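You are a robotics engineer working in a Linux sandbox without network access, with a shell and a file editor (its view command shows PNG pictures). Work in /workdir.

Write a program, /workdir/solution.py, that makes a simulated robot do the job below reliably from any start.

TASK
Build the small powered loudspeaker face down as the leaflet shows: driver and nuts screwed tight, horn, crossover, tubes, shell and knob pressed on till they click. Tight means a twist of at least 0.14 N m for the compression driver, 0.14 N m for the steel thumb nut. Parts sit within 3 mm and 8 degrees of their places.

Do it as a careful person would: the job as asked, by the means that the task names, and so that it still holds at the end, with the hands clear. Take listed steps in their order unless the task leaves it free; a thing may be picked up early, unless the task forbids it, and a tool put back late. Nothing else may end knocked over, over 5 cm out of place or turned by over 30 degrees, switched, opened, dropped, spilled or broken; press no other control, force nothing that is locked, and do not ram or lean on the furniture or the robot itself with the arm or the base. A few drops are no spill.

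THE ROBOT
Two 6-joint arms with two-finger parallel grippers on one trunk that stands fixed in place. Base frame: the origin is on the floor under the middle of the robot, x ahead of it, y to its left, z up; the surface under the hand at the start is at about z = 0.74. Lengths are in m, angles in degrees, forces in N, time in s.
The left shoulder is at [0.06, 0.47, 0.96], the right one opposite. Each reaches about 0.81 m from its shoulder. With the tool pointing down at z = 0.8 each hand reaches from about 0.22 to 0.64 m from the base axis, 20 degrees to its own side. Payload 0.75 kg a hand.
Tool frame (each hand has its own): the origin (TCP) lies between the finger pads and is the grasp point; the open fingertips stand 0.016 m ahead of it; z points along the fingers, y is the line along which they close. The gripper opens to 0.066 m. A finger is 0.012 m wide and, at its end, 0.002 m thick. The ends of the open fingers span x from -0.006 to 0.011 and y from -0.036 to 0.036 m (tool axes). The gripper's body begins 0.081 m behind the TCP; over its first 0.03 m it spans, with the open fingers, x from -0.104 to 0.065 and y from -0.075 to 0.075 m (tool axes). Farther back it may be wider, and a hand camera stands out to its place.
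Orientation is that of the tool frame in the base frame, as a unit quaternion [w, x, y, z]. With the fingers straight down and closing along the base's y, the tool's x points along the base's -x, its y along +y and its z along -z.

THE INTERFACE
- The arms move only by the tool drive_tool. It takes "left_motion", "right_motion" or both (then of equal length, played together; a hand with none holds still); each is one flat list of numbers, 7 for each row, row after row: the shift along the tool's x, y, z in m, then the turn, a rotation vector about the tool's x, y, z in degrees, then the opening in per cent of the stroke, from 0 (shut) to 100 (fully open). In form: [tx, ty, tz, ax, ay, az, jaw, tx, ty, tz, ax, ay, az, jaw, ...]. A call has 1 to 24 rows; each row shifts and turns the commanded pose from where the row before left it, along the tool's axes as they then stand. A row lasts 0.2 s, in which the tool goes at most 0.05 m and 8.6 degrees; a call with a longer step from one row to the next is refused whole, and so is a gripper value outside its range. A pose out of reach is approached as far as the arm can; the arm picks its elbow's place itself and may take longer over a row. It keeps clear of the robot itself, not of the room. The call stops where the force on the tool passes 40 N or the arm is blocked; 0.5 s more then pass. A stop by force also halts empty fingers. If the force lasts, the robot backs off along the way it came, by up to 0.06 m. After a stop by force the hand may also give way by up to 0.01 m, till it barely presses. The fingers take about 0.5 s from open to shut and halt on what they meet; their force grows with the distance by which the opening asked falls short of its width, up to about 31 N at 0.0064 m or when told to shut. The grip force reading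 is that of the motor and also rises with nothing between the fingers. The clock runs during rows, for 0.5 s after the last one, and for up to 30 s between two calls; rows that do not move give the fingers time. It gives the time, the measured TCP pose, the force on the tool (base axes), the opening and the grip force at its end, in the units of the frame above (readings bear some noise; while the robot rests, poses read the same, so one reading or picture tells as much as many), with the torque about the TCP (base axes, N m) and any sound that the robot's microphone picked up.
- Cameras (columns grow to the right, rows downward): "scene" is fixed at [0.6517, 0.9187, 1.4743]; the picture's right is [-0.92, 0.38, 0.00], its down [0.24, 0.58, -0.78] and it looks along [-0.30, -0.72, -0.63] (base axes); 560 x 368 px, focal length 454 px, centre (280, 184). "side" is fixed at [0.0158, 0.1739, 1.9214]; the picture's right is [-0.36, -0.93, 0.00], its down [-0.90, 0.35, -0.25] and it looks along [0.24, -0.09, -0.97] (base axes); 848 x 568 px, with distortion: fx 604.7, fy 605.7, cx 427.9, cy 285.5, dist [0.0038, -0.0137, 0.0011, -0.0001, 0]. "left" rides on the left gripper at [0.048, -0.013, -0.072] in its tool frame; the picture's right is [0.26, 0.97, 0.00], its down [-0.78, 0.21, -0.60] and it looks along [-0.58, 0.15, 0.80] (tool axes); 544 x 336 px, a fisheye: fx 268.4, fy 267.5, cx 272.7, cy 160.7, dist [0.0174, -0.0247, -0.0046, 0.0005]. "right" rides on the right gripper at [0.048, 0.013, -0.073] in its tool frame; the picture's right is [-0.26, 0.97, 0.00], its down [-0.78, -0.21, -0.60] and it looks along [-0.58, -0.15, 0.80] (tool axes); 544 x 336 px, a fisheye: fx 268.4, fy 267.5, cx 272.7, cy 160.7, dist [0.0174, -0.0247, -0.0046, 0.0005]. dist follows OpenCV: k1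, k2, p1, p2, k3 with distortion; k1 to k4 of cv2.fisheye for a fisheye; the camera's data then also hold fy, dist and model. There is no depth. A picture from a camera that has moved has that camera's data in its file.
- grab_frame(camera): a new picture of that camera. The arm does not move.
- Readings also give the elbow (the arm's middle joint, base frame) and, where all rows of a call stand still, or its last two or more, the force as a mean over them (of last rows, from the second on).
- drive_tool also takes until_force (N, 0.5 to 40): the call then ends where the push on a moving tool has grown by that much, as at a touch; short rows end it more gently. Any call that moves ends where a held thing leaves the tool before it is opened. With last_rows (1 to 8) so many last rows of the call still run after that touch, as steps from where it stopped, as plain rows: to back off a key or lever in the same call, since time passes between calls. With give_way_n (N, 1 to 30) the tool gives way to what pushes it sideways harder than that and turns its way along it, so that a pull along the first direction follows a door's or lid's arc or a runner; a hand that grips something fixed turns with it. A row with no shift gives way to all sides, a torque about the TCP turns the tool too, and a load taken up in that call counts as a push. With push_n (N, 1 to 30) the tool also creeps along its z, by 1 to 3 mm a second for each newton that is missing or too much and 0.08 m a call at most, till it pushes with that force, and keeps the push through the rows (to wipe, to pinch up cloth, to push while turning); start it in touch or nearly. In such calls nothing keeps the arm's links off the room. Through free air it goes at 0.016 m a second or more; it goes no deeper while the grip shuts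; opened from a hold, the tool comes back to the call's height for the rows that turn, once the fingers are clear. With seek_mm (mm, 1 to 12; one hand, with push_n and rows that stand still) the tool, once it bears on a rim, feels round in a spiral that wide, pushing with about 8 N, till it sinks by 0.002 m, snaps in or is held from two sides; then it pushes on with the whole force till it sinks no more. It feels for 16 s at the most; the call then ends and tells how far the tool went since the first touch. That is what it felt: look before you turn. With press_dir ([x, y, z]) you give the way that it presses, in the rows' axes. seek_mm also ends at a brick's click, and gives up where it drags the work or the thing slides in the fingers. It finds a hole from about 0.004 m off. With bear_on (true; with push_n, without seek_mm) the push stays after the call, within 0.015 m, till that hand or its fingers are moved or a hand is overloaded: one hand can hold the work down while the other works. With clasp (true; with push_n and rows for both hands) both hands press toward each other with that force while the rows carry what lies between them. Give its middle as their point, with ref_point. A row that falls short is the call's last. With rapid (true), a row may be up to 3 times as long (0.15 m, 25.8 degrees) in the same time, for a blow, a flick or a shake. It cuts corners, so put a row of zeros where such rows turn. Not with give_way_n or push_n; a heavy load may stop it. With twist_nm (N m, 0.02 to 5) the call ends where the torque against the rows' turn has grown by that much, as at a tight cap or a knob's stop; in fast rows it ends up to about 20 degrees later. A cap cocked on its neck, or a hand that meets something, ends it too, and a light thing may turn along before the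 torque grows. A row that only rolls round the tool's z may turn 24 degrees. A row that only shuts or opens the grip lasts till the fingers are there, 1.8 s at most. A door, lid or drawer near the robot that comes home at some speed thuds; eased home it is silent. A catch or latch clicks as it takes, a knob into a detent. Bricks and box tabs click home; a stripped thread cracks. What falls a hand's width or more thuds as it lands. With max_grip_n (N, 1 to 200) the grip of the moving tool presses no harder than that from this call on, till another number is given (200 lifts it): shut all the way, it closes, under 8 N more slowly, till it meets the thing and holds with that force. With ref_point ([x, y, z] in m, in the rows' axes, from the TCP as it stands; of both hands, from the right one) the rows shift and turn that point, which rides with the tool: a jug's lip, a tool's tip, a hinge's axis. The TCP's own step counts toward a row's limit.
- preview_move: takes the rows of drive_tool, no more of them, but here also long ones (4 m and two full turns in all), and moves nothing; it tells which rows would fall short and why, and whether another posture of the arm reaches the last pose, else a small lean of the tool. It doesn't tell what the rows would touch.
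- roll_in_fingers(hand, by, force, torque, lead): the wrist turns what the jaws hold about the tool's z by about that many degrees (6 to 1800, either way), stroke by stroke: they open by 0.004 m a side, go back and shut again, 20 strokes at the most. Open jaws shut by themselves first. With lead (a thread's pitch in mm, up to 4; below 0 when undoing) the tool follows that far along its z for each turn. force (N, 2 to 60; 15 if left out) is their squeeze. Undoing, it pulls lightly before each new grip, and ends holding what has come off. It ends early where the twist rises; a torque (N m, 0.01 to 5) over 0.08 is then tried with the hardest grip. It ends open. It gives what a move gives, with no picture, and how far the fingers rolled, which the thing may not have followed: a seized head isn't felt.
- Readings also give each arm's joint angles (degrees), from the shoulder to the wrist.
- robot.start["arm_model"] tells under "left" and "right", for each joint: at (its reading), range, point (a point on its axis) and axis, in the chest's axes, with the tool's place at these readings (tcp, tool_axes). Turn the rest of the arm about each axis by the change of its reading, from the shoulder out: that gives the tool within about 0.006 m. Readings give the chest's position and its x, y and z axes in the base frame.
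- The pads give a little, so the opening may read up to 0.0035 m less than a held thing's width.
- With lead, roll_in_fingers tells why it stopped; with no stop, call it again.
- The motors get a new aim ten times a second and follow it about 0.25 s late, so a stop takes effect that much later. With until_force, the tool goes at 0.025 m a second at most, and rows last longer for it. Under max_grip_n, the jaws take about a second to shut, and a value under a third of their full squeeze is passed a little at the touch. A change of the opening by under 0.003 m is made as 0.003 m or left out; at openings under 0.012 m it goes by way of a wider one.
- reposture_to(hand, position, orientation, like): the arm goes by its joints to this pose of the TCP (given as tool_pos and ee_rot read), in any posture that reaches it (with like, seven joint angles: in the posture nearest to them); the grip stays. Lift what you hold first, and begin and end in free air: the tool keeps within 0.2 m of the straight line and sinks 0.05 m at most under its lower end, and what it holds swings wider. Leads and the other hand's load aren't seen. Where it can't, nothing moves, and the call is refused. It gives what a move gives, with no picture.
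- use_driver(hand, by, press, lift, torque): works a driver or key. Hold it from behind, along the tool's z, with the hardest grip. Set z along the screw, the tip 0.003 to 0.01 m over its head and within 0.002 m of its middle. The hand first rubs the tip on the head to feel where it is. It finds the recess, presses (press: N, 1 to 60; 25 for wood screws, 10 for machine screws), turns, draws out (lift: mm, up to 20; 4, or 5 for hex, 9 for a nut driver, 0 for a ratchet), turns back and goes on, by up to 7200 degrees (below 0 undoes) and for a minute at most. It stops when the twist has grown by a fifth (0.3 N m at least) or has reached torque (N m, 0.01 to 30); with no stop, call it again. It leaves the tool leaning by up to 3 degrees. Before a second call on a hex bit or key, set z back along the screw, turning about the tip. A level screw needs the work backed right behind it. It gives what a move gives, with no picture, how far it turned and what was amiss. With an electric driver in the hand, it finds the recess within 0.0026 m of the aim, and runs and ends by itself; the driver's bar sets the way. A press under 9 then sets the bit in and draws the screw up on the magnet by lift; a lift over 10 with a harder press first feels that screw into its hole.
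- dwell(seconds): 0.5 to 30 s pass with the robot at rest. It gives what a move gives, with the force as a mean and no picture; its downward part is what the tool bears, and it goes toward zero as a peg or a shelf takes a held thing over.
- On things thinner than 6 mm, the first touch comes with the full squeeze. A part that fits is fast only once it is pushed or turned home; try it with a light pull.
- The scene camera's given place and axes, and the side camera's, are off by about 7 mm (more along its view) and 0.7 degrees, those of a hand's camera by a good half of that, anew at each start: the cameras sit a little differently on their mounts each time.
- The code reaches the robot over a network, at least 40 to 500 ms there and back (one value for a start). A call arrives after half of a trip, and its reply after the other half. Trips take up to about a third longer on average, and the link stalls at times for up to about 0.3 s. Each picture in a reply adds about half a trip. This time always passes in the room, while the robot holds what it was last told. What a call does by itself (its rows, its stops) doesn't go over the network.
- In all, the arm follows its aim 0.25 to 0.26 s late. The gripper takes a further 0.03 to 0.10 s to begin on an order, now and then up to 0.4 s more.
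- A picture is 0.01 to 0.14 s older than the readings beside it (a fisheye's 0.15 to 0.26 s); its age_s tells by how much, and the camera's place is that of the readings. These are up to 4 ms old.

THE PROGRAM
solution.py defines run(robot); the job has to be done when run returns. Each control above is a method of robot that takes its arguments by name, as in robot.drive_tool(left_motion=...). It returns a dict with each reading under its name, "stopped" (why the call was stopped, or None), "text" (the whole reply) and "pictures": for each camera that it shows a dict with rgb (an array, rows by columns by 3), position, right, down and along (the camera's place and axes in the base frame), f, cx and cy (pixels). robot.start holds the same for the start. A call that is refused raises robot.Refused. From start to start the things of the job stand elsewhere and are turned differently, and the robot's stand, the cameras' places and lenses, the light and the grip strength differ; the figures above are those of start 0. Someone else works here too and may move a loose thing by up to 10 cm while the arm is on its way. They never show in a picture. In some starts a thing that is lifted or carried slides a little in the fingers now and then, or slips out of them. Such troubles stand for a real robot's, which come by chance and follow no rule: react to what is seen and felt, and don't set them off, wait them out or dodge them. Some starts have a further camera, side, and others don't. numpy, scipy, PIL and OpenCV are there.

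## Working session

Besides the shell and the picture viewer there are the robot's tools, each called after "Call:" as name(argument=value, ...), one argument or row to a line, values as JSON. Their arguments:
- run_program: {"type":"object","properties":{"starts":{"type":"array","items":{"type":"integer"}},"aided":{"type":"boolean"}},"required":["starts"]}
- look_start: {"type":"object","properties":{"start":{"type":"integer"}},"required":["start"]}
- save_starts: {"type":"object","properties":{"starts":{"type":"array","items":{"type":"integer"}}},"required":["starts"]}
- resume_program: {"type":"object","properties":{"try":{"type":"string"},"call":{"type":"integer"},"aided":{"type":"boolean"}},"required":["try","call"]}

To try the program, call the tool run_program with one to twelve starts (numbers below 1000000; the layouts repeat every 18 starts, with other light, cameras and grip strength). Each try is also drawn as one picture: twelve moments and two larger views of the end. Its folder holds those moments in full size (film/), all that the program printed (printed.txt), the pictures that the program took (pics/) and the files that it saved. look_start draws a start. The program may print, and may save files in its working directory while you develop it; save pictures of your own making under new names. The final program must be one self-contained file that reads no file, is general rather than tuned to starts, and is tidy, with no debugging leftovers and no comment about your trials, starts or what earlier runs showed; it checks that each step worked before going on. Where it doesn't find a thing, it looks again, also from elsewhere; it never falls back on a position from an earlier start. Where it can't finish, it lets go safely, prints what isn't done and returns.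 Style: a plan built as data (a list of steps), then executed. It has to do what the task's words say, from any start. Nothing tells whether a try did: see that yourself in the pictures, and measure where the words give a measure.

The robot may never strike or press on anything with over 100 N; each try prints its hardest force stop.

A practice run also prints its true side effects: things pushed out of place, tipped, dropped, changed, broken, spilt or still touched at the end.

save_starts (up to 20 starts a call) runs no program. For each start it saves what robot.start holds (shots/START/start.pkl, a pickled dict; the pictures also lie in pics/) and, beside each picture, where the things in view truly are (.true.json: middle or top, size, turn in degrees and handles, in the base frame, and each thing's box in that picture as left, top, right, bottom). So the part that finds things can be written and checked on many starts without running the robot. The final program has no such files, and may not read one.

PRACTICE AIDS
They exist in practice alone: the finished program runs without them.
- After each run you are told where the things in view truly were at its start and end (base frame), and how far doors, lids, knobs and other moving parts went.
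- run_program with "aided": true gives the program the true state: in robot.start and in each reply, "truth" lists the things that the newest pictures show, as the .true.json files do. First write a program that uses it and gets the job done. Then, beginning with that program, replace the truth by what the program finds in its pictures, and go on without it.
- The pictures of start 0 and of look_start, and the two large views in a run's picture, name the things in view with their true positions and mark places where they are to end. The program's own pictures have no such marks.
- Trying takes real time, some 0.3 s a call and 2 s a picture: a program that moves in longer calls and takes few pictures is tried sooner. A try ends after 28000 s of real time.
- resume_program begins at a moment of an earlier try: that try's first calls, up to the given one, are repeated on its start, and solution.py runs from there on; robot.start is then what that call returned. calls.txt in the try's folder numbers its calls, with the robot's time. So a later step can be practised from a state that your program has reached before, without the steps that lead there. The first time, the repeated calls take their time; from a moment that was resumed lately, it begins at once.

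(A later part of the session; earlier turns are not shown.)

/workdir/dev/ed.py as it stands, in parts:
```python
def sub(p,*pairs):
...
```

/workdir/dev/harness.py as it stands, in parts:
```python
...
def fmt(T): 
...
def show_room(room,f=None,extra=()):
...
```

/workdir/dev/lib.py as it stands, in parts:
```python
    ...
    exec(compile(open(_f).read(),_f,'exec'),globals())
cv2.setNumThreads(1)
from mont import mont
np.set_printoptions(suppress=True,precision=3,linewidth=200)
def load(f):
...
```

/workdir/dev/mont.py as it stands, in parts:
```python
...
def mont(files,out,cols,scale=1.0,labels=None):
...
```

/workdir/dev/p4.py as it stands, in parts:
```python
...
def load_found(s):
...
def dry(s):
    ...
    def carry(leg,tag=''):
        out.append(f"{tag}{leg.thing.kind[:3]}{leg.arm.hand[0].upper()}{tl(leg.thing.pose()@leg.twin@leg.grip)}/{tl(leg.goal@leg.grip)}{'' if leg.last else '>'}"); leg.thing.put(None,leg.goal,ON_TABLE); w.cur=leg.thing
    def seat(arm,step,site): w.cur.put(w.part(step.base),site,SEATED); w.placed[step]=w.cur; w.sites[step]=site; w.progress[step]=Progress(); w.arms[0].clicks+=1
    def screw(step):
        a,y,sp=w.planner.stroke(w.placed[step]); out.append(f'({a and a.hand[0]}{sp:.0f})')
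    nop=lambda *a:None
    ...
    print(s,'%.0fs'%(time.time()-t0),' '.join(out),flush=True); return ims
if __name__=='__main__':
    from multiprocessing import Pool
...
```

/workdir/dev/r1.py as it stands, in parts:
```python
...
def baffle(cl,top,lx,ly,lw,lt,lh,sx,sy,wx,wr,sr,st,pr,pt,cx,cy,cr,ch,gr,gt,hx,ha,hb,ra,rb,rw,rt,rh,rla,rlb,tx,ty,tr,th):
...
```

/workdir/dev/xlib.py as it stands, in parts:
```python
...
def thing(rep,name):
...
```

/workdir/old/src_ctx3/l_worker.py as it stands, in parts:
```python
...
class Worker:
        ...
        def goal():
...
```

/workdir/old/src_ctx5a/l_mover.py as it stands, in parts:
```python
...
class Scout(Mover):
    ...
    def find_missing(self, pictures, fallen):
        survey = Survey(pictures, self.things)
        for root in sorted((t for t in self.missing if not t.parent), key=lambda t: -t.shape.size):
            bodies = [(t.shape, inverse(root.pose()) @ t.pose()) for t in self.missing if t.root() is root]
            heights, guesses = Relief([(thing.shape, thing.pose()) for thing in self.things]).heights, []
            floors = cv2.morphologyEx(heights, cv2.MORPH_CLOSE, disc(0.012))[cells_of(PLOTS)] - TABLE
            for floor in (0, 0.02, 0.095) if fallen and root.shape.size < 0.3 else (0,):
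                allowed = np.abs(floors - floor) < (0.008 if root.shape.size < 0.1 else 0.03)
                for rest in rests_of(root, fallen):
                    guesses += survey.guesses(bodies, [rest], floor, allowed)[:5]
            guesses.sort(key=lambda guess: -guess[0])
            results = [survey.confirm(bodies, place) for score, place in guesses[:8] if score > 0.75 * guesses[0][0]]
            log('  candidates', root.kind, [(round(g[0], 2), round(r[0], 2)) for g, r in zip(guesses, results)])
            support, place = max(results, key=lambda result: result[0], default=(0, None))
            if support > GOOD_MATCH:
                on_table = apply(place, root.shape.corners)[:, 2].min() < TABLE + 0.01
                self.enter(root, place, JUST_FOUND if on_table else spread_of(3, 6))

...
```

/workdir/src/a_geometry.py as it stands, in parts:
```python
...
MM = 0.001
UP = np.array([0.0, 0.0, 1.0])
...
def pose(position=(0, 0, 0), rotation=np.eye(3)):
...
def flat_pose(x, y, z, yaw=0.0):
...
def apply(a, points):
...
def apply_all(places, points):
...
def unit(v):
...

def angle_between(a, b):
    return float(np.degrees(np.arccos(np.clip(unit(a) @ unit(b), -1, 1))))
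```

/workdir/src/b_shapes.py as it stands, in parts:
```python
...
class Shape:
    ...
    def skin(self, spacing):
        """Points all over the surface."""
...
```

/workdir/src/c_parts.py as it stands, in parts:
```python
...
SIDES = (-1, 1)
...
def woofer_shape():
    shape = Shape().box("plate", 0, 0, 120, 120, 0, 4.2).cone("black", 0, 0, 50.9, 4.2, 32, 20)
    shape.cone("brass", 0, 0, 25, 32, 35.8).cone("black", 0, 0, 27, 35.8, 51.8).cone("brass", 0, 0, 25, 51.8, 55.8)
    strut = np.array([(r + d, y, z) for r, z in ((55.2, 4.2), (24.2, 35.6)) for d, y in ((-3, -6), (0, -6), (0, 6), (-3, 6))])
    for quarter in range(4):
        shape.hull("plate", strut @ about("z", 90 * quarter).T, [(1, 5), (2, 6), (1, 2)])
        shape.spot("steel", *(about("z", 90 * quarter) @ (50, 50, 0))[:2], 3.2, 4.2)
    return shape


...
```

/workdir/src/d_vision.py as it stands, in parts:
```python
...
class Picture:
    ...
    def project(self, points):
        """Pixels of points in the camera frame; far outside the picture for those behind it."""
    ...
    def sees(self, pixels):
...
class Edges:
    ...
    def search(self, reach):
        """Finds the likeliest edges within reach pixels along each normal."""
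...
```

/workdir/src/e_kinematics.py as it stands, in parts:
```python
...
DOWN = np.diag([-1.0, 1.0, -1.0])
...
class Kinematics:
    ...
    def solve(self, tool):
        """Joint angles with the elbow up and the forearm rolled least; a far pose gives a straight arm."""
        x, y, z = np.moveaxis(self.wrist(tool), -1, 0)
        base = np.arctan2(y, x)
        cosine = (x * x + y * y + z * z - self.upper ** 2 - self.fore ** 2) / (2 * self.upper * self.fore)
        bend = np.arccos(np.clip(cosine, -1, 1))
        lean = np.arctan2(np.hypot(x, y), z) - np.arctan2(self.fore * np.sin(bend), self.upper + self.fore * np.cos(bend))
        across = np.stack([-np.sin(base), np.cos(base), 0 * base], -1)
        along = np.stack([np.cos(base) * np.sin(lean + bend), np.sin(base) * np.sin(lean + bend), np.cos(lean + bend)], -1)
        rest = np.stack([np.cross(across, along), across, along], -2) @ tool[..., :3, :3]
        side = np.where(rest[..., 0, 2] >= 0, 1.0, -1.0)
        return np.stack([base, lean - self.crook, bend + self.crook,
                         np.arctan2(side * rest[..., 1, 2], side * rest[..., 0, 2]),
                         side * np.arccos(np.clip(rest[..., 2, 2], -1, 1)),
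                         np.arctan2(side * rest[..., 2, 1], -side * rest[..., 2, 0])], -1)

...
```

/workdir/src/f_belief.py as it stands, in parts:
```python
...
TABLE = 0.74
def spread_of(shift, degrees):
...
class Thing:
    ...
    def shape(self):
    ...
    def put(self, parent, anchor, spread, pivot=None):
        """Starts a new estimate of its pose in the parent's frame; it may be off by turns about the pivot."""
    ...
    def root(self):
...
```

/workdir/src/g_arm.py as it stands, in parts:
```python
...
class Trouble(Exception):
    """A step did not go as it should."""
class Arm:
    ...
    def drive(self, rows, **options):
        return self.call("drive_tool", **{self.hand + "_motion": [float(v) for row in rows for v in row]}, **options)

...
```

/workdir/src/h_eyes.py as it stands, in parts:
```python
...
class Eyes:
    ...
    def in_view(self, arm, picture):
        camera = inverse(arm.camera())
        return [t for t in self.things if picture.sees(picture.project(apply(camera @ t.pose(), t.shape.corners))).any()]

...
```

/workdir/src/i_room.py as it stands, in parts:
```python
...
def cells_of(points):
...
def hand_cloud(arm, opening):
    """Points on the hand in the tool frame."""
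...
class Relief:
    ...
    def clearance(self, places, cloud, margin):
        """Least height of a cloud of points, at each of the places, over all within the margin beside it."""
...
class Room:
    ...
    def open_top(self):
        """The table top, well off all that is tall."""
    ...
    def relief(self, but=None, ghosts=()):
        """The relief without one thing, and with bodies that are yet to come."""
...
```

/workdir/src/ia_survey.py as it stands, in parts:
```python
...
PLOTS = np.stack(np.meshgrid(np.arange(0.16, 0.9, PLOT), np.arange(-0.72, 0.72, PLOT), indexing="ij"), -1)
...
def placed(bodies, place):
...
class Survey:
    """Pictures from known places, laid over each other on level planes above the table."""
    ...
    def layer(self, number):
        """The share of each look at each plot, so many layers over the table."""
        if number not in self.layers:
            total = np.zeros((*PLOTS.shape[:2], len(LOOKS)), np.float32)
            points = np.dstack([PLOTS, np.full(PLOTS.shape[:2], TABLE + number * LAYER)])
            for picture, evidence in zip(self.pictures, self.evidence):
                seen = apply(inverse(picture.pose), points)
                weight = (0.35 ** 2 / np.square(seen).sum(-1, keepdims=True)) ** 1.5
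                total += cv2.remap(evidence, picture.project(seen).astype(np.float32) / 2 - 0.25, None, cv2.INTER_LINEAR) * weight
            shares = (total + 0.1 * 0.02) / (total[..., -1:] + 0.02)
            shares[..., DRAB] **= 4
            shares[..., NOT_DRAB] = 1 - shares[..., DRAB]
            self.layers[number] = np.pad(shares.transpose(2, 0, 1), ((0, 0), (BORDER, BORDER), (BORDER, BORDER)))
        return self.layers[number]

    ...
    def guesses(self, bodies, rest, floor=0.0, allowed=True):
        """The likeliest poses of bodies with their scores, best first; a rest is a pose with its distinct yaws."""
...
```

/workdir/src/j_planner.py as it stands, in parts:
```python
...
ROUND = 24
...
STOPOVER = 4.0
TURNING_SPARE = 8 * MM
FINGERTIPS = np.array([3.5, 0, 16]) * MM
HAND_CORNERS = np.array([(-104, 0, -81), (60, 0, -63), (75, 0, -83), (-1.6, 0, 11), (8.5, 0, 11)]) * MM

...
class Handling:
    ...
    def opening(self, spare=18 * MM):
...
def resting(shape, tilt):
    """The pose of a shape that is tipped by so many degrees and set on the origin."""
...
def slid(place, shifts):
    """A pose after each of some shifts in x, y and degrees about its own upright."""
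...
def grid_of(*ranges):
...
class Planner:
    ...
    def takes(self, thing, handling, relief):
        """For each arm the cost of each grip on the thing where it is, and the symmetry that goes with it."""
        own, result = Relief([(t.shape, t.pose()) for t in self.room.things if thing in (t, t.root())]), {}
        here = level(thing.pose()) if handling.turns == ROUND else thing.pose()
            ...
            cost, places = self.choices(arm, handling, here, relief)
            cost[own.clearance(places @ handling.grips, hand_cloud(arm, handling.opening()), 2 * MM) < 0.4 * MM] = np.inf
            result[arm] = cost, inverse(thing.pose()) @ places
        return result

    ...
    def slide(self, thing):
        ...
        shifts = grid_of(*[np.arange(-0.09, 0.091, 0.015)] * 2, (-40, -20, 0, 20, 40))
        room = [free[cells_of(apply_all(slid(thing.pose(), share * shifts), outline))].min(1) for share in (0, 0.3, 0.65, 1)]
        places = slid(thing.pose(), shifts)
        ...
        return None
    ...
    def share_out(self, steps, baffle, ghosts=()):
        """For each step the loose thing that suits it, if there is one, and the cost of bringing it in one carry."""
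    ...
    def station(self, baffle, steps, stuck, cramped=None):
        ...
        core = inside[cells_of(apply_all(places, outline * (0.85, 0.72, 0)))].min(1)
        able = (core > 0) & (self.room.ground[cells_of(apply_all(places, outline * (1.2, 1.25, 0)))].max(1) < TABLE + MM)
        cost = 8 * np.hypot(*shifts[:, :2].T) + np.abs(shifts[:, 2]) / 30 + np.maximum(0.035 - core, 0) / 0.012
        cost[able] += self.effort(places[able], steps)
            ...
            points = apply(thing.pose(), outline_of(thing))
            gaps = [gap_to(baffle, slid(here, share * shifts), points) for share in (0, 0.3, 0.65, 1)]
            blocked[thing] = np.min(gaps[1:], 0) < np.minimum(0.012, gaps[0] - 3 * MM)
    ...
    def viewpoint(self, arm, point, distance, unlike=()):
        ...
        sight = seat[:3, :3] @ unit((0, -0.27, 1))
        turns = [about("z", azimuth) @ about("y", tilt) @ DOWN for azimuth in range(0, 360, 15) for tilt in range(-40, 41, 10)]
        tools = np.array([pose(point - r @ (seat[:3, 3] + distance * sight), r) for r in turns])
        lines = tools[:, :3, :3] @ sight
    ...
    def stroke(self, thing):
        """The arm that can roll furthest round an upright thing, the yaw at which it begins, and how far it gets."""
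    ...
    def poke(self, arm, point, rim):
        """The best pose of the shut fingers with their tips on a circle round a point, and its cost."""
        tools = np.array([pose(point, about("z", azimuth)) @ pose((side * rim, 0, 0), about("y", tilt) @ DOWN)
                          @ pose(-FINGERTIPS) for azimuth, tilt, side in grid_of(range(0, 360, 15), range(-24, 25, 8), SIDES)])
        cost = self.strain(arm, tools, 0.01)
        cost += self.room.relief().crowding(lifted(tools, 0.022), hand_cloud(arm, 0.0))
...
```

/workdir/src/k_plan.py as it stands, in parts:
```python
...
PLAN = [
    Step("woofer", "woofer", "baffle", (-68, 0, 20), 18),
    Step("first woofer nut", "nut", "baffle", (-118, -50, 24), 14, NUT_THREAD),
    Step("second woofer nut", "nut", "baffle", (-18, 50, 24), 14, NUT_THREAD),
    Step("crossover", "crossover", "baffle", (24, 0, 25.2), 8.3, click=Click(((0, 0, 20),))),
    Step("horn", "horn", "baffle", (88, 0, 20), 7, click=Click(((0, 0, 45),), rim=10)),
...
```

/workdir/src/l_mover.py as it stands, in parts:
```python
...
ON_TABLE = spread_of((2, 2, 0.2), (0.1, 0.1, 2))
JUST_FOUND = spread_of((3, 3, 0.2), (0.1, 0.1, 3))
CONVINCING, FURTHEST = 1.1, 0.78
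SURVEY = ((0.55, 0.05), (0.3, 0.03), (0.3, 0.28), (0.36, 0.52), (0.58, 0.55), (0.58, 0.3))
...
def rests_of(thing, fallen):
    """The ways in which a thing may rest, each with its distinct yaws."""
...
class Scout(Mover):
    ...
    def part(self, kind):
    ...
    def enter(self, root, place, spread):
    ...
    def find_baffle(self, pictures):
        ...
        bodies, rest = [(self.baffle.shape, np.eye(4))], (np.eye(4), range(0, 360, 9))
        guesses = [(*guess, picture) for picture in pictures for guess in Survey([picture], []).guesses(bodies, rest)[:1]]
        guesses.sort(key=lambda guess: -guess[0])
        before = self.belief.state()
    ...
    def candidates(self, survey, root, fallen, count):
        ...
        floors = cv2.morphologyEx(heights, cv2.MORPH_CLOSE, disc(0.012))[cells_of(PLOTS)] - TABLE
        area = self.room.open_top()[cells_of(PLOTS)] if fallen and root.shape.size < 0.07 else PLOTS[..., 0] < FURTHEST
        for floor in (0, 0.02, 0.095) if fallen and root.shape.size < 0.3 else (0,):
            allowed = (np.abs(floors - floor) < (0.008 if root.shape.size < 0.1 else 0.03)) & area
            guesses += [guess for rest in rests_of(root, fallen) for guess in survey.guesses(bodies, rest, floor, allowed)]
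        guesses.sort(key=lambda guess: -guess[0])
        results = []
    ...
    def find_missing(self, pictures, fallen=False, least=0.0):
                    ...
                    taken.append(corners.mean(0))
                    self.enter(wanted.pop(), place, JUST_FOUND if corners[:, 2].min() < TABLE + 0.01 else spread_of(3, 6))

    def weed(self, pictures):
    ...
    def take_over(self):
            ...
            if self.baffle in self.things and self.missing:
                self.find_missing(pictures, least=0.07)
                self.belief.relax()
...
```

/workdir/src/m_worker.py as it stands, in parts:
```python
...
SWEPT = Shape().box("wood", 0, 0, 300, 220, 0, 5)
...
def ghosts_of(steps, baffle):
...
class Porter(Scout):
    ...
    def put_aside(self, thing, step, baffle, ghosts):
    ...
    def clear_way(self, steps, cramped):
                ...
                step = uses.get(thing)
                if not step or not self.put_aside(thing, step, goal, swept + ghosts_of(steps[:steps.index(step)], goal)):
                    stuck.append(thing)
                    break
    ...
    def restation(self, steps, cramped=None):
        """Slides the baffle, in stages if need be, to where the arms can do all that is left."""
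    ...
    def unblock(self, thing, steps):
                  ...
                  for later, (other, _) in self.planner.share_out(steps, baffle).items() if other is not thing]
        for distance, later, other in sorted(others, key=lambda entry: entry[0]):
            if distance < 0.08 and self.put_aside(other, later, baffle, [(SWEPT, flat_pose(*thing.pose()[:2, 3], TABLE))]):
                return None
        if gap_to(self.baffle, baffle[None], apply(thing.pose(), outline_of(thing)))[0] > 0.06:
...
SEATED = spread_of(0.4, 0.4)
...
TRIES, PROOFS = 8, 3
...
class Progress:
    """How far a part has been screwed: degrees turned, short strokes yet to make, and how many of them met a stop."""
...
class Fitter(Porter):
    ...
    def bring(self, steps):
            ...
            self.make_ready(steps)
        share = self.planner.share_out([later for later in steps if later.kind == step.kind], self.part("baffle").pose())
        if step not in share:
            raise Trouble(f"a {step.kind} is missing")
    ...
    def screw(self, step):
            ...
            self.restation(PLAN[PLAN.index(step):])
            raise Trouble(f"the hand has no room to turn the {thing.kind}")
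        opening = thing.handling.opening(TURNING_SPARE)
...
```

```bash
cd /workdir; python3 - <<'E'
import sys; sys.path.insert(0,'dev')
from ed import sub
sub('src/a_geometry.py',('''

def angle_between(a, b):
    return float(np.degrees(np.arccos(np.clip(unit(a) @ unit(b), -1, 1))))
''',''))
sub('dev/lib.py',('cv2.setNumThreads(1)\n','cv2.setNumThreads(1)\ndef angle_between(a, b): return float(np.degrees(np.arccos(np.clip(unit(a) @ unit(b), -1, 1))))\n'))
sub('src/c_parts.py',('''for r, z in ((55.2, 4.2), (24.2, 35.6)) for d, y in''','''for r, z in ((55.2, 4.2), (24.2, 35.6))
                      for d, y in'''))
sub('src/e_kinematics.py',('''        lean = np.arctan2(np.hypot(x, y), z) - np.arctan2(self.fore * np.sin(bend), self.upper + self.fore * np.cos(bend))
''','''        lean = np.arctan2(np.hypot(x, y), z) - np.arctan2(np.sin(bend), self.upper / self.fore + np.cos(bend))
'''),('''        along = np.stack([np.cos(base) * np.sin(lean + bend), np.sin(base) * np.sin(lean + bend), np.cos(lean + bend)], -1)
''','''        pitch = lean + bend
        along = np.stack([np.cos(base) * np.sin(pitch), np.sin(base) * np.sin(pitch), np.cos(pitch)], -1)
'''))
sub('src/h_eyes.py',('''        return [t for t in self.things if picture.sees(picture.project(apply(camera @ t.pose(), t.shape.corners))).any()]''',
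'''        return [thing for thing in self.things
                if picture.sees(picture.project(apply(camera @ thing.pose(), thing.shape.corners))).any()]'''))
sub('src/ia_survey.py',('''                total += cv2.remap(evidence, picture.project(seen).astype(np.float32) / 2 - 0.25, None, cv2.INTER_LINEAR) * weight
''','''                pixels = picture.project(seen).astype(np.float32) / 2 - 0.25
                total += cv2.remap(evidence, pixels, None, cv2.INTER_LINEAR) * weight
'''))
sub('src/j_planner.py',('''            cost[own.clearance(places @ handling.grips, hand_cloud(arm, handling.opening()), 2 * MM) < 0.4 * MM] = np.inf
''','''            cloud = hand_cloud(arm, handling.opening())
            cost[own.clearance(places @ handling.grips, cloud, 2 * MM) < 0.4 * MM] = np.inf
'''),('''outline))].min(1) for share in (0, 0.3, 0.65, 1)]''','''outline))].min(1) for share in ON_THE_WAY]'''),
('''points) for share in (0, 0.3, 0.65, 1)]''','''points) for share in ON_THE_WAY]'''),
('''TURNING_SPARE = 8 * MM
''','''TURNING_SPARE = 8 * MM
ON_THE_WAY = (0, 0.3, 0.65, 1)
'''),
('''        able = (core > 0) & (self.room.ground[cells_of(apply_all(places, outline * (1.2, 1.25, 0)))].max(1) < TABLE + MM)
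''','''        beside = self.room.ground[cells_of(apply_all(places, outline * (1.2, 1.25, 0)))].max(1)
        able = (core > 0) & (beside < TABLE + MM)
'''),
('''@ DOWN for azimuth in range(0, 360, 15) for tilt in range(-40, 41, 10)]''','''@ DOWN
                 for azimuth in range(0, 360, 15) for tilt in range(-40, 41, 10)]'''),
('''                          @ pose(-FINGERTIPS) for azimuth, tilt, side in grid_of(range(0, 360, 15), range(-24, 25, 8), SIDES)])''',
'''                          @ pose(-FINGERTIPS)
                          for azimuth, tilt, side in grid_of(range(0, 360, 15), range(-24, 25, 8), SIDES)])'''))
sub('src/l_mover.py',('''for picture in pictures for guess in Survey([picture], []).guesses(bodies, rest)[:1]]''','''for picture in pictures
                   for guess in Survey([picture], []).guesses(bodies, rest)[:1]]'''),
('''            guesses += [guess for rest in rests_of(root, fallen) for guess in survey.guesses(bodies, rest, floor, allowed)]
''','''            for rest in rests_of(root, fallen):
                guesses += survey.guesses(bodies, rest, floor, allowed)
'''),
('''                    self.enter(wanted.pop(), place, JUST_FOUND if corners[:, 2].min() < TABLE + 0.01 else spread_of(3, 6))
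''','''                    on_table = corners[:, 2].min() < TABLE + 0.01
                    self.enter(wanted.pop(), place, JUST_FOUND if on_table else spread_of(3, 6))
'''),
('''        area = self.room.open_top()[cells_of(PLOTS)] if fallen and root.shape.size < 0.07 else PLOTS[..., 0] < FURTHEST
''','''        area = self.room.open_top()[cells_of(PLOTS)] if fallen and root.shape.size < SMALL else PLOTS[..., 0] < FURTHEST
'''),
('CONVINCING, FURTHEST = 1.1, 0.78','CONVINCING, FURTHEST, SMALL = 1.1, 0.78, 0.07'),('least=0.07','least=SMALL'))
sub('src/m_worker.py',('''                if not step or not self.put_aside(thing, step, goal, swept + ghosts_of(steps[:steps.index(step)], goal)):
''','''                earlier = steps[:steps.index(step)] if step else []
                if not step or not self.put_aside(thing, step, goal, swept + ghosts_of(earlier, goal)):
'''),
('''        for distance, later, other in sorted(others, key=lambda entry: entry[0]):
            if distance < 0.08 and self.put_aside(other, later, baffle, [(SWEPT, flat_pose(*thing.pose()[:2, 3], TABLE))]):
''','''        around = [(SWEPT, flat_pose(*thing.pose()[:2, 3], TABLE))]
        for distance, later, other in sorted(others, key=lambda entry: entry[0]):
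            if distance < 0.08 and self.put_aside(other, later, baffle, around):
'''),
('''        share = self.planner.share_out([later for later in steps if later.kind == step.kind], self.part("baffle").pose())
''','''        alike = [later for later in steps if later.kind == step.kind]
        share = self.planner.share_out(alike, self.part("baffle").pose())
'''))
E
python3 dev/build.py; cd dev; OMP_NUM_THREADS=1 OPENBLAS_NUM_THREADS=1 timeout 500 python3 p4.py 13 7
```

```text
2444 lines
7 21s wooR32/32> horR0/0> driR16/16> tubR2/2> tubR2/2> nutL8/8> nutL0/0> nutL0/0> ~bafL0/0 wooR32/32 nutL0/0 (l320) nutL8/8 (l329) croR8/8 horR0/0 driR0/0 (r319) tubR50/40 tubR42/48 knoR0/0> sheL0/0 poke0/0 ampR8/8> ampR24/24 nutL0/0 (l329) nutL24/24 (r319) knoR16/16
13 52s wooR8/8> horR0/0> nutR0/0> knoR8/8> ~bafL0/0 wooR8/8 nutL0/0 (l330) nutR0/0 (r319) croR32/32 horR0/0 driR0/0 (r320) tubR2/2> tubR50/40 tubR2/2> tubR42/48> tubR0/0 nutR0/0> sheL8/8 poke0/0 ampR0/0 nutL16/16 (l329) nutR8/8 (r320) knoR0/0
```

```bash
cd /workdir; cat > dev/fz.py <<'E'
"""fz.py procs first last | fz.py 1 seed.. : planner fuzz (noise, moved things, drops, tube flips)"""
import os; os.environ["OMP_NUM_THREADS"]=os.environ["OPENBLAS_NUM_THREADS"]="1"
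from p4 import *
import io,contextlib
def fuzz(seed,show=False):
    rng=np.random.default_rng(seed); s=seed%18; w=load_found(27 if s==9 else s); out=[]
    def jog(T,mm,deg): return slid(T,np.array([[*rng.normal(0,mm*MM,2),rng.normal(0,deg)]]))[0]
    for t in w.things: t.put(None,jog(t.pose(),2,1.5),ON_TABLE)
    ev={int(rng.integers(0,22)):'move',int(rng.integers(0,22)):'drop',int(rng.integers(0,22)):'move'}; n=[0]; bad={t for t in w.things if t.kind=='tube' and rng.random()<.6}
    def tl(T): return '%.0f'%angle_between(-T[:3,2],UP)
    def fits(t,T,gap):
        free=w.room.free(w.room.relief(t)); p=apply(T,t.shape.skin(.005)); return free[cells_of(p)].min()>gap
    def event(leg):
        t=leg.thing; kind=ev.get(n[0]); n[0]+=1; T=t.pose()
        if not kind or apply(T,t.shape.corners)[:,2].min()>TABLE+.004: return
        for _ in range(200):
            if kind=='move':
                a=rng.uniform(0,7); d=rng.uniform(.04,.1); P=pose((d*np.cos(a),d*np.sin(a),0))@T; gap=.008
            else:
                gap=.003; u=rng.random()
                if t.handling.turns==ROUND and t.kind!='driver':
                    P=flat_pose(*(T[:2,3]+rng.normal(0,.03,2)),TABLE,rng.uniform(0,360))@resting(t.shape,90 if u<.6 or t.kind=='tube' else 0 if u<.85 else 180)
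                else: P=jog(T,12,12)
            if fits(t,P,gap):
                t.put(None,P,ON_TABLE); out.append(f'[{kind} {t.kind} {fmt(P)}]'); raise Trouble(kind)
    def carry(leg,tag=''):
        if leg.thing.kind!='baffle': event(leg)
        out.append(f"{tag}{leg.thing.kind[:3]}{leg.arm.hand[0].upper()}{tl(leg.thing.pose()@leg.twin@leg.grip)}/{tl(leg.goal@leg.grip)}{'' if leg.last else '>'}"); leg.thing.put(None,jog(leg.goal,*((3,2) if tag else (1,1))),ON_TABLE); w.cur=leg.thing
    def seat(arm,step,site):
        t=w.cur; t.put(w.part(step.base),site,SEATED); w.placed[step]=t; w.sites[step]=site; w.progress[step]=Progress(); w.arms[0].clicks+=t not in bad; bad.discard(t)
        w.baffle.put(None,jog(w.baffle.pose(),1,.4),ON_TABLE)
    def screw(step):
        a,y,sp=w.planner.stroke(w.placed[step]); out.append(f'({a and a.hand[0]}{sp:.0f})')
        if sp<50: w.restation(PLAN[PLAN.index(step):]); raise Trouble('no room to turn')
    def press_on(step):
        if step.kind=='shell': pass
    nop=lambda *a:None
    w.carry,w.seat,w.drag,w.screw,w.inspect,w.press_on=carry,seat,lambda leg:carry(leg,'~'),screw,nop,nop; t0=time.process_time()
    def persist(action,steps):
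        same=0
        for attempt in range(TRIES):
            before=len(out)
            try: return action(steps)
            except Trouble as e:
                last=e; same=same+1 if len(out)==before else 0
                if str(e) not in('move','drop','the tube does not click'): out.append(f'!{e}!')
                if same==2: break
        raise Trouble(f'{steps[0].name}: {last}')
    res='ok'
    try:
        persist(w.restation,PLAN)
        for i,st in enumerate(PLAN):
            persist(w.fit,PLAN[i:])
            if st.kind=='shell' and all(np.isinf(min(w.planner.poke(a,apply(w.placed[st].pose(),np.array(p)*MM),0)[1] for a in w.arms)) for p in st.click.points): out.append('!nopoke!')
    except Trouble as e:
        res='FAIL '+str(e); show_room(w.room,f'/tmp/fz{seed}.png'); del w.carry,w.seat,w.drag,w.screw,w.inspect,w.press_on; pickle.dump(w,open(f'/tmp/fz{seed}.pkl','wb'))
    except Exception:
        import traceback; res='CRASH '+traceback.format_exc()[-400:]
    print(seed,s,res,'%.0fs'%(time.process_time()-t0),'|',' '.join(out),flush=True)
if __name__=='__main__':
    from multiprocessing import Pool
    a=sys.argv[2:]; seeds=range(int(a[0]),int(a[2])) if len(a)==3 and a[1]=='to' else list(map(int,a))
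    Pool(int(sys.argv[1]),maxtasksperchild=4).map(fuzz,seeds,1)
E
cd dev; nohup python3 fz.py 2 0 to 108 > /tmp/fz1.txt 2>&1 &
sleep 560; cut -c1-100 /tmp/fz1.txt
```

```text
0 0 ok 20s | wooR8/8> horR0/0> nutR0/0> ~bafL0/0 wooR16/16 nutL40/40> nutL0/0 (l330) nutL16/16 (l319
1 1 ok 32s | nutL0/0> nutL16/16> ~bafL0/0 wooR16/16 nutR16/16 (l230) nutL0/0 (l319) [drop crossover 
2 2 ok 27s | horR0/0> [move tube (371.6,22.4,753.0) yaw -72.4 tilt 90.0] tubL10/10> nutR0/0> knoL0/0
3 3 ok 26s | tubL2/2> ~bafL0/0 wooR32/32 nutL0/0 (l320) nutL24/24 (l329) [move crossover (438.0,-532
5 5 ok 24s | wooR32/32> [move horn (546.3,-195.0,740.0) yaw -81.7 tilt 0.0] horR0/0> tubR2/2> nutL0/
4 4 ok 40s | wooR16/16> horR8/8> nutL0/0> nutL16/16> knoL0/0> ~bafL0/0 wooR24/24 nutL0/0 (l330) [dro
6 6 ok 24s | wooR16/16> horR0/0> driR0/0> tubR6/6> knoR16/16> ~bafL0/0 wooR16/16 nutL0/0 (l110) nutL
7 7 ok 35s | wooR32/32> horR0/0> driR16/16> tubR10/10> tubR2/2> nutL0/0> nutL8/8> nutL0/0> ~bafL0/0 
9 9 ok 20s | wooR32/32> horR0/0> driR16/16> nutL0/0> ~bafL0/0 wooR32/32 nutL40/40 (l320) nutL8/8 (l3
8 8 ok 56s | nutL0/0> ~bafL0/0 wooR32/32 nutL0/0 (l330) nutL0/0 (l319) croR8/8 horR0/0 driR0/0 (r319
10 10 ok 66s | wooR0/0> driR24/24> nutL0/0> nutL0/0> ~bafL0/0 wooR24/24 nutL0/0 (l330) nutL8/8 (l319
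11 11 ok 49s | ~bafL0/0 wooR32/32 nutL0/0 (l320) nutL8/8 (l329) croR8/8 horR0/0 driR0/0 (r319) tubR2
13 13 ok 34s | wooR0/0> horR8/8> nutR0/0> knoR8/8> ~bafL8/8 wooR8/8 nutL0/0 (l330) [move nut (309.8,
14 14 ok 34s | tubR2/2> nutR0/0> [move nut (347.6,140.2,740.0) yaw -97.5 tilt 0.0] [drop nut (359.2,
15 15 ok 40s | [drop woofer (527.2,-148.7,740.0) yaw -103.7 tilt 0.0] wooR8/8> horR0/0> nutL0/0> ~ba
16 16 ok 27s | tubL2/2> nutL24/24> [move nut (374.6,98.0,740.0) yaw 80.6 tilt 0.0] nutL0/0> nutR0/0>
17 17 ok 24s | horR8/8> tubR42/48> nutL0/0> nutR0/0> nutL0/0> ~bafL0/0 wooR32/32 nutL0/0 (l330) nutL
18 0 ok 25s | horR0/0> nutL8/8> nutR0/0> knoL0/0> ~bafL0/0 [drop woofer (498.2,-178.0,740.0) yaw -10
19 1 ok 37s | nutL0/0> nutL16/16> ~bafL0/0 wooR24/24 nutL0/0 (l330) nutR24/24 (l319) croR0/0 horR0/0
20 2 ok 32s | horR0/0> tubL2/2> nutR0/0> [move knob (335.7,37.8,740.0) yaw -48.7 tilt 0.0] knoL0/0> 
21 3 ok 42s | [move tube (355.6,29.7,753.0) yaw -27.0 tilt 90.0] tubL2/2> nutL8/8> ~bafL0/0 wooR24/2
22 4 ok 24s | wooR16/16> horR8/8> nutL0/0> nutR0/0> knoL0/0> ~bafL0/0 wooR16/16 nutR16/16 (l320) nut
```

```bash
cd /workdir; awk '/^screw/{c++} c==1' runs/022_start26/log.txt | grep -E "twist_nm|rolled" | sed -E 's/ pos=\[[^]]*\]| F=\[[^]]*\]//g; s/drive_tool //; s/; the commanded.*//' | cut -c1-200 | sed -n '1,30p'
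```

```text
  #156 t=313.6 {'left_motion': 20, 'twist_nm': 0.09} M=[0.0, 0.05, 0.04] w=0.0186 g=14.3  
  rolled 319 Progress(turned=319.1431420065007, careful=0, proofs=0) [-0.   0.   4.6 -0.  -0.1  0. ]
  #164 t=327.9 {'left_motion': 20, 'twist_nm': 0.09} M=[-0.03, -0.04, 0.06] w=0.0186 g=15.1  
  rolled 319 Progress(turned=638.0330790734749, careful=0, proofs=0) [ 0.  -0.1  3.9 -0.2 -0.2  0. ]
  #170 t=340.8 {'left_motion': 20, 'twist_nm': 0.09} M=[-0.11, -0.01, 0.05] w=0.019 g=15.2  
  rolled 318 Progress(turned=956.5031796712956, careful=0, proofs=0) [ 0.1 -0.   3.3 -0.2 -0.1  0. ]
  #176 t=354.8 {'left_motion': 20, 'twist_nm': 0.09} M=[-0.03, 0.07, 0.05] w=0.0186 g=14.8  
  rolled 318 Progress(turned=1274.7315217850155, careful=0, proofs=0) [ 0.1 -0.   2.7 -0.2 -0.   0. ]
  #184 t=371.9 {'left_motion': 20, 'twist_nm': 0.09} M=[-0.02, -0.02, 0.03] w=0.0186 g=14.4  
  rolled 319 Progress(turned=1594.070304438596, careful=0, proofs=0) [ 0.1 -0.   2.  -0.2 -0.1  0. ]
  #192 t=387.2 {'left_motion': 20, 'twist_nm': 0.09} M=[-0.07, 0.06, 0.04] w=0.0186 g=14.8  
  rolled 319 Progress(turned=1913.0685107803943, careful=0, proofs=0) [ 0.2 -0.   1.2 -0.2 -0.1  0. ]
  #198 t=399.2 {'left_motion': 20, 'twist_nm': 0.09} M=[0.04, 0.02, -0.16] w=0.019 g=15.2 STOP stopped in row 19 (left hand): the torque grew by the amount asked
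  rolled 287 Progress(turned=2199.921234402292, careful=4, proofs=0) [ 0.2 -0.   0.7 -0.2 -0.1 -0. ]
  #206 t=412.2 {'left_motion': 13, 'twist_nm': 0.21} M=[0.02, 0.1, 0.25] w=0.0186 g=31.1  
  rolled 24 Progress(turned=2223.488715702967, careful=4, proofs=1) [ 0.2  0.   0.7 -0.1 -0.1 -0. ]
  #213 t=421.7 {'left_motion': 13, 'twist_nm': 0.21} M=[-0.06, -0.02, 0.21] w=0.0186 g=30.9  
  rolled 24 Progress(turned=2247.112784132928, careful=4, proofs=2) [ 0.2  0.   0.7 -0.1 -0.1 -0. ]
  #221 t=432.6 {'left_motion': 13, 'twist_nm': 0.21} M=[0.05, 0.08, 0.21] w=0.0182 g=31.1  
  rolled 23 Progress(turned=2270.461848625082, careful=4, proofs=3) [ 0.2  0.1  0.8 -0.1 -0.1 -0. ]
```

```bash
cd /workdir; grep -h "twist_nm': 0.21" runs/022_*/log.txt | sed -E 's/.* M=\[[^,]*,[^,]*, ([^]]*)\].* g=[^ ]* (STOP)?.*/\1 \2/' | sort -n | uniq -c | column -c 160
```

```text
bash: column: command not found
```

```bash
cd /workdir; grep -h "twist_nm': 0.21" runs/022_*/log.txt | sed -E 's/.* M=\[[^,]*,[^,]*, ([^]]*)\].* g=[^ ]* (STOP)?.*/\1 \2/' | sort -n | uniq -c | tr -s ' \n' ' ' ; echo; cat runs/022_start26/printed.txt | tail -5; cat runs/022_start26/calls.txt | head -5; grep -c . /tmp/fz1.txt; grep -v "^[0-9]* [0-9]* ok" /tmp/fz1.txt | cut -c1-200
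```

```text
 1 -0.34 STOP 1 -0.33 STOP 1 -0.32 STOP 4 -0.29 STOP 3 -0.28 STOP 5 -0.27 STOP 2 -0.26 STOP 1 -0.25 STOP 1 -0.22 STOP 1 -0.2 STOP 1 -0.19 STOP 2 -0.17 STOP 4 -0.16 STOP 4 -0.15 STOP 4 -0.14 STOP 7 -0.13 STOP 6 -0.12 STOP 5 -0.11 STOP 10 -0.1 STOP 6 -0.09 STOP 4 -0.08 STOP 9 -0.07 STOP 1 -0.06 2 -0.06 STOP 1 -0.05 5 -0.05 STOP 3 -0.04 7 -0.04 STOP 2 -0.03 4 -0.03 STOP 6 -0.02 2 -0.02 STOP 3 -0.01 3 -0.01 STOP 5 0.0 5 0.0 STOP 2 0.01 6 0.01 STOP 5 0.02 1 0.02 STOP 3 0.03 5 0.03 STOP 5 0.04 1 0.04 STOP 3 0.05 1 0.05 STOP 6 0.06 2 0.06 STOP 8 0.07 4 0.08 1 0.08 STOP 3 0.09 5 0.1 1 0.11 1 0.12 1 0.13 3 0.14 1 0.15 3 0.16 3 0.17 1 0.18 4 0.2 3 0.21 4 0.22 1 0.23 2 0.24 3 0.25 1 0.26 1 0.27 1 0.32 
first port tube: the tube does not click
second port tube: the tube does not click
finished
1 3.3 s drive_tool
2 8.7 s drive_tool
3 9.5 s drive_tool
4 9.6 s grab_frame
5 15.1 s drive_tool
23
```

```bash
cd /workdir; cat > dev/st.py <<'E'
"""st.py run-prefix: margins"""
import re,glob,collections,sys
import numpy as np
S=collections.defaultdict(list); C=collections.defaultdict(list); I=collections.defaultdict(list)
for f in sorted(glob.glob(f'/workdir/runs/{sys.argv[1]}_*/log.txt')):
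    step=None; n=0; snap=False; mode=''
    for l in open(f):
        if l.startswith('fit '): step=l.split()[-1]; mode=''
        if l.startswith('seat'): n=0; mode=''
        if l.startswith('press_on'): mode='p'
        if 'entered?' in l: n+=1
        if l.startswith('let_go') and n: S[step].append(n); n=0
        if 'heard' in l and 'snap' in l: snap=True; m=re.search(r' F=\[([^]]*)\]',l)
        if l.startswith('  pushed') and snap: C[step].append(mode+l.split()[1].split('.')[0]); snap=False
        elif snap and l.startswith(('let_go','  #')) and 'snap' not in l: C[step].append(mode+'x'); snap=False
        if l.startswith('  inspect'): I[step].append(float(l.split()[1]))
for k in S: print(k,'attempts',dict(collections.Counter(S[k])),'click at',' '.join(C[k]),'| inspect min',sorted(I[k])[:4])
E
python3 dev/st.py 022; python3 dev/st.py 021
```

```text
woofer attempts {1: 10} click at  | inspect min [0.8, 0.8, 0.81, 0.83]
nut attempts {2: 2, 1: 35} click at  | inspect min [-1.0, 0.44, 0.5, 0.52]
crossover attempts {2: 3, 1: 7} click at 28 p21 21 25 21 21 21 17 17 | inspect min [0.46, 0.54]
horn attempts {1: 9} click at 25 21 p25 21 21 17 p25 21 25 | inspect min [0.55, 0.57]
driver attempts {1: 9} click at  | inspect min [0.7, 0.71, 0.72, 0.74]
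tube attempts {1: 29, 2: 1} click at 31 17 13 17 17 13 17 13 17 17 21 8 21 17 13 8 17 28 | inspect min [0.57, 0.59, 0.63, 0.65]
shell attempts {1: 9} click at p25 p25 p25 p25 p25 p25 p21 p21 p17 | inspect min [0.65, 0.78, 0.79, 0.8]
plate attempts {1: 9} click at  | inspect min [0.8, 0.82, 0.84, 0.84]
knob attempts {1: 8} click at 21 25 p13 p13 25 21 21 p13 | inspect min [0.83, 0.84, 0.88]
woofer attempts {1: 6, 3: 1} click at  | inspect min [0.75, 0.81, 0.84, 0.85]
nut attempts {1: 22} click at  | inspect min [0.39, 0.4, 0.6, 0.62]
crossover attempts {1: 5, 2: 1} click at 31 28 p17 p21 31 17 | inspect min [0.51, 0.66]
horn attempts {1: 6} click at 21 21 21 28 p25 25 | inspect min [0.62]
driver attempts {1: 6} click at  | inspect min [0.64, 0.7, 0.74, 0.75]
tube attempts {1: 12} click at 17 17 17 21 17 13 13 17 21 21 | inspect min [0.67, 0.83]
shell attempts {1: 5} click at p25 p21 p21 p21 p21 | inspect min [0.56, 0.79, 0.81, 0.82]
plate attempts {1: 5} click at  | inspect min [0.83, 0.84, 0.86, 0.87]
knob attempts {1: 4} click at 25 21 21 x | inspect min []
```

```bash
sleep 570; grep -c . /tmp/fz1.txt; grep -v "^[0-9]* [0-9]* ok" /tmp/fz1.txt | cut -c1-120
```

```text
48
12 12 FAIL volume knob: the knob does not get to its site 521s | horR0/0> tubR42/48> nutL0/0> [drop nut (318.2,83.1,750.
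33 15 FAIL first plate nut: there is no way to bring the nut 54s | [move woofer (458.6,-178.5,740.0) yaw -91.0 tilt 0.0]
```

```bash
sleep 570; grep -c . /tmp/fz1.txt; grep -v "^[0-9]* [0-9]* ok" /tmp/fz1.txt | cut -c1-120
```

```text
73
12 12 FAIL volume knob: the knob does not get to its site 521s | horR0/0> tubR42/48> nutL0/0> [drop nut (318.2,83.1,750.
33 15 FAIL first plate nut: there is no way to bring the nut 54s | [move woofer (458.6,-178.5,740.0) yaw -91.0 tilt 0.0]
63 9 FAIL amplifier plate: there is no way to bring the amplifier 26s | wooR32/32> horR0/0> driR16/16> nutL0/0> ~bafL0/0
```

```bash
sleep 570; grep -c . /tmp/fz1.txt; grep -v "^[0-9]* [0-9]* ok" /tmp/fz1.txt | cut -c1-120
```

```text
98
12 12 FAIL volume knob: the knob does not get to its site 521s | horR0/0> tubR42/48> nutL0/0> [drop nut (318.2,83.1,750.
33 15 FAIL first plate nut: there is no way to bring the nut 54s | [move woofer (458.6,-178.5,740.0) yaw -91.0 tilt 0.0]
63 9 FAIL amplifier plate: there is no way to bring the amplifier 26s | wooR32/32> horR0/0> driR16/16> nutL0/0> ~bafL0/0
80 8 FAIL first plate nut: there is no way to bring the nut 65s | nutL0/0> ~bafL0/0 wooR32/32 nutL0/0 (l320) nutL8/8 (l3
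90 0 FAIL first woofer nut: there is no way to bring the nut 23s | wooR0/0> horR0/0> nutR0/0> ~bafL0/0 wooR16/16 [drop n
92 2 FAIL amplifier plate: there is no way to bring the amplifier 30s | horR0/0> tubL2/2> [drop nut (317.5,0.5,750.5) ya
94 4 FAIL volume knob: the knob does not get to its site 68s | wooR16/16> horR0/0> nutL0/0> nutR0/0> [drop knob (389.1,1
```

```bash
sleep 200; grep -c . /tmp/fz1.txt; grep -v "^[0-9]* [0-9]* ok" /tmp/fz1.txt | sed -E 's/\([lr][0-9]+\) //g; s/(\.[0-9])//g' | python3 -c "
import sys,re
for l in sys.stdin:
    h,t=l.split('|'); ev=re.findall(r'\[[^]]*\]',t); print(h,ev,'...',t.strip()[-230:])
"; cd /workdir/dev; python3 - <<'E'
import cv2,glob
from mont import mont
ims=[]
for s in (12,33,63,80,90,92,94):
    im=cv2.imread(f'/tmp/fz{s}.png'); cv2.putText(im,str(s),(5,20),0,.7,(0,0,0),2); ims.append(im)
mont(ims,'/workdir/view/a.png',3,.8)
E
```

```text
108
12 12 FAIL volume knob: the knob does not get to its site 521s  ['[drop nut (318,83,750) yaw -18 tilt 90]', '[move horn (320,-471,740) yaw 178 tilt 0]', '[move amplifier (580,-291,740) yaw -54 tilt 0]'] ... L0/0> knoL0/0> !the knob does not get to its site! knoL0/0> knoL0/0> knoL0/0> knoL0/0> knoL8/8> knoL8/8> !the knob does not get to its site! knoL8/8> knoL0/0> knoL0/0> knoL0/0> knoL0/0> knoL0/0> !the knob does not get to its site!
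33 15 FAIL first plate nut: there is no way to bring the nut 54s  ['[move woofer (458,-178,740) yaw -91 tilt 0]', '[move woofer (526,-161,740) yaw -91 tilt 0]', '[drop nut (293,92,762) yaw 0 tilt 180]'] ... 6 nutL0/0 nutR8/8 croR0/0 horR0/0 driR0/0 tubR42/48 tubR48/42> tubR42/48 tubL42/48> tubR0/0 knoR0/0> sheL8/8 ampR8/8 ~bafR8/8 !there is no way to bring the nut! !there is no way to bring the nut! !there is no way to bring the nut!
63 9 FAIL amplifier plate: there is no way to bring the amplifier 26s  ['[move horn (608,-172,740) yaw -149 tilt 0]', '[move tube (517,-248,753) yaw -144 tilt 90]', '[drop amplifier (664,-266,740) yaw -142 tilt 0]'] ... tilt 90] tubR50/40> tubR16/16 tubR40/50> tubR42/48> tubR16/16 tubR42/48 tubR48/42> tubR50/40 sheL8/8 [drop amplifier (664,-266,740) yaw -142 tilt 0] !there is no way to bring the amplifier! !there is no way to bring the amplifier!
80 8 FAIL first plate nut: there is no way to bring the nut 65s  ['[drop nut (227,-139,762) yaw 0 tilt 180]', '[move amplifier (565,-384,740) yaw -176 tilt 0]', '[move amplifier (627,-358,740) yaw -176 tilt 0]'] ... lifier (565,-384,740) yaw -176 tilt 0] [move amplifier (627,-358,740) yaw -176 tilt 0] ~ampR16/16 ampR8/8> ampR24/24 nutR8/8> !there is no way to bring the nut! !there is no way to bring the nut! !there is no way to bring the nut!
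90 0 FAIL first woofer nut: there is no way to bring the nut 23s  ['[drop nut (596,68,750) yaw -44 tilt 90]'] ... wooR0/0> horR0/0> nutR0/0> ~bafL0/0 wooR16/16 [drop nut (596,68,750) yaw -44 tilt 90] !there is no way to bring the nut! !there is no way to bring the nut!
92 2 FAIL amplifier plate: there is no way to bring the amplifier 30s  ['[drop nut (317,0,750) yaw -158 tilt 90]', '[move amplifier (712,-361,740) yaw -168 tilt 0]'] ... oR8/8 horR0/0 driR0/0 tubL50/40 tubR48/42> tubR50/40 tubL2/2> tubL42/48 tubR48/42> tubR42/48 sheL0/0 [move amplifier (712,-361,740) yaw -168 tilt 0] !there is no way to bring the amplifier! !there is no way to bring the amplifier!
94 4 FAIL volume knob: the knob does not get to its site 68s  ['[drop knob (389,139,751) yaw 164 tilt 90]', '[move tube (365,-343,753) yaw 45 tilt 90]', '[move tube (321,-240,753) yaw 78 tilt 90]'] ... L2/2> knoL2/2> !the knob does not get to its site! knoL2/2> knoL2/2> knoL2/2> knoL2/2> knoL2/2> knoL2/2> !the knob does not get to its site! knoL2/2> knoL2/2> knoL2/2> knoL2/2> knoL2/2> knoL2/2> !the knob does not get to its site!
99 9 FAIL second woofer nut: there is no way to bring the nut 25s  ['[move nut (694,68,740) yaw 52 tilt 0]'] ... wooR32/32> horR0/0> driR16/16> nutL0/0> nutR0/0> ~bafL0/0 wooR24/24 [move nut (694,68,740) yaw 52 tilt 0] nutL0/0 !there is no way to bring the nut! !there is no way to bring the nut!
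```

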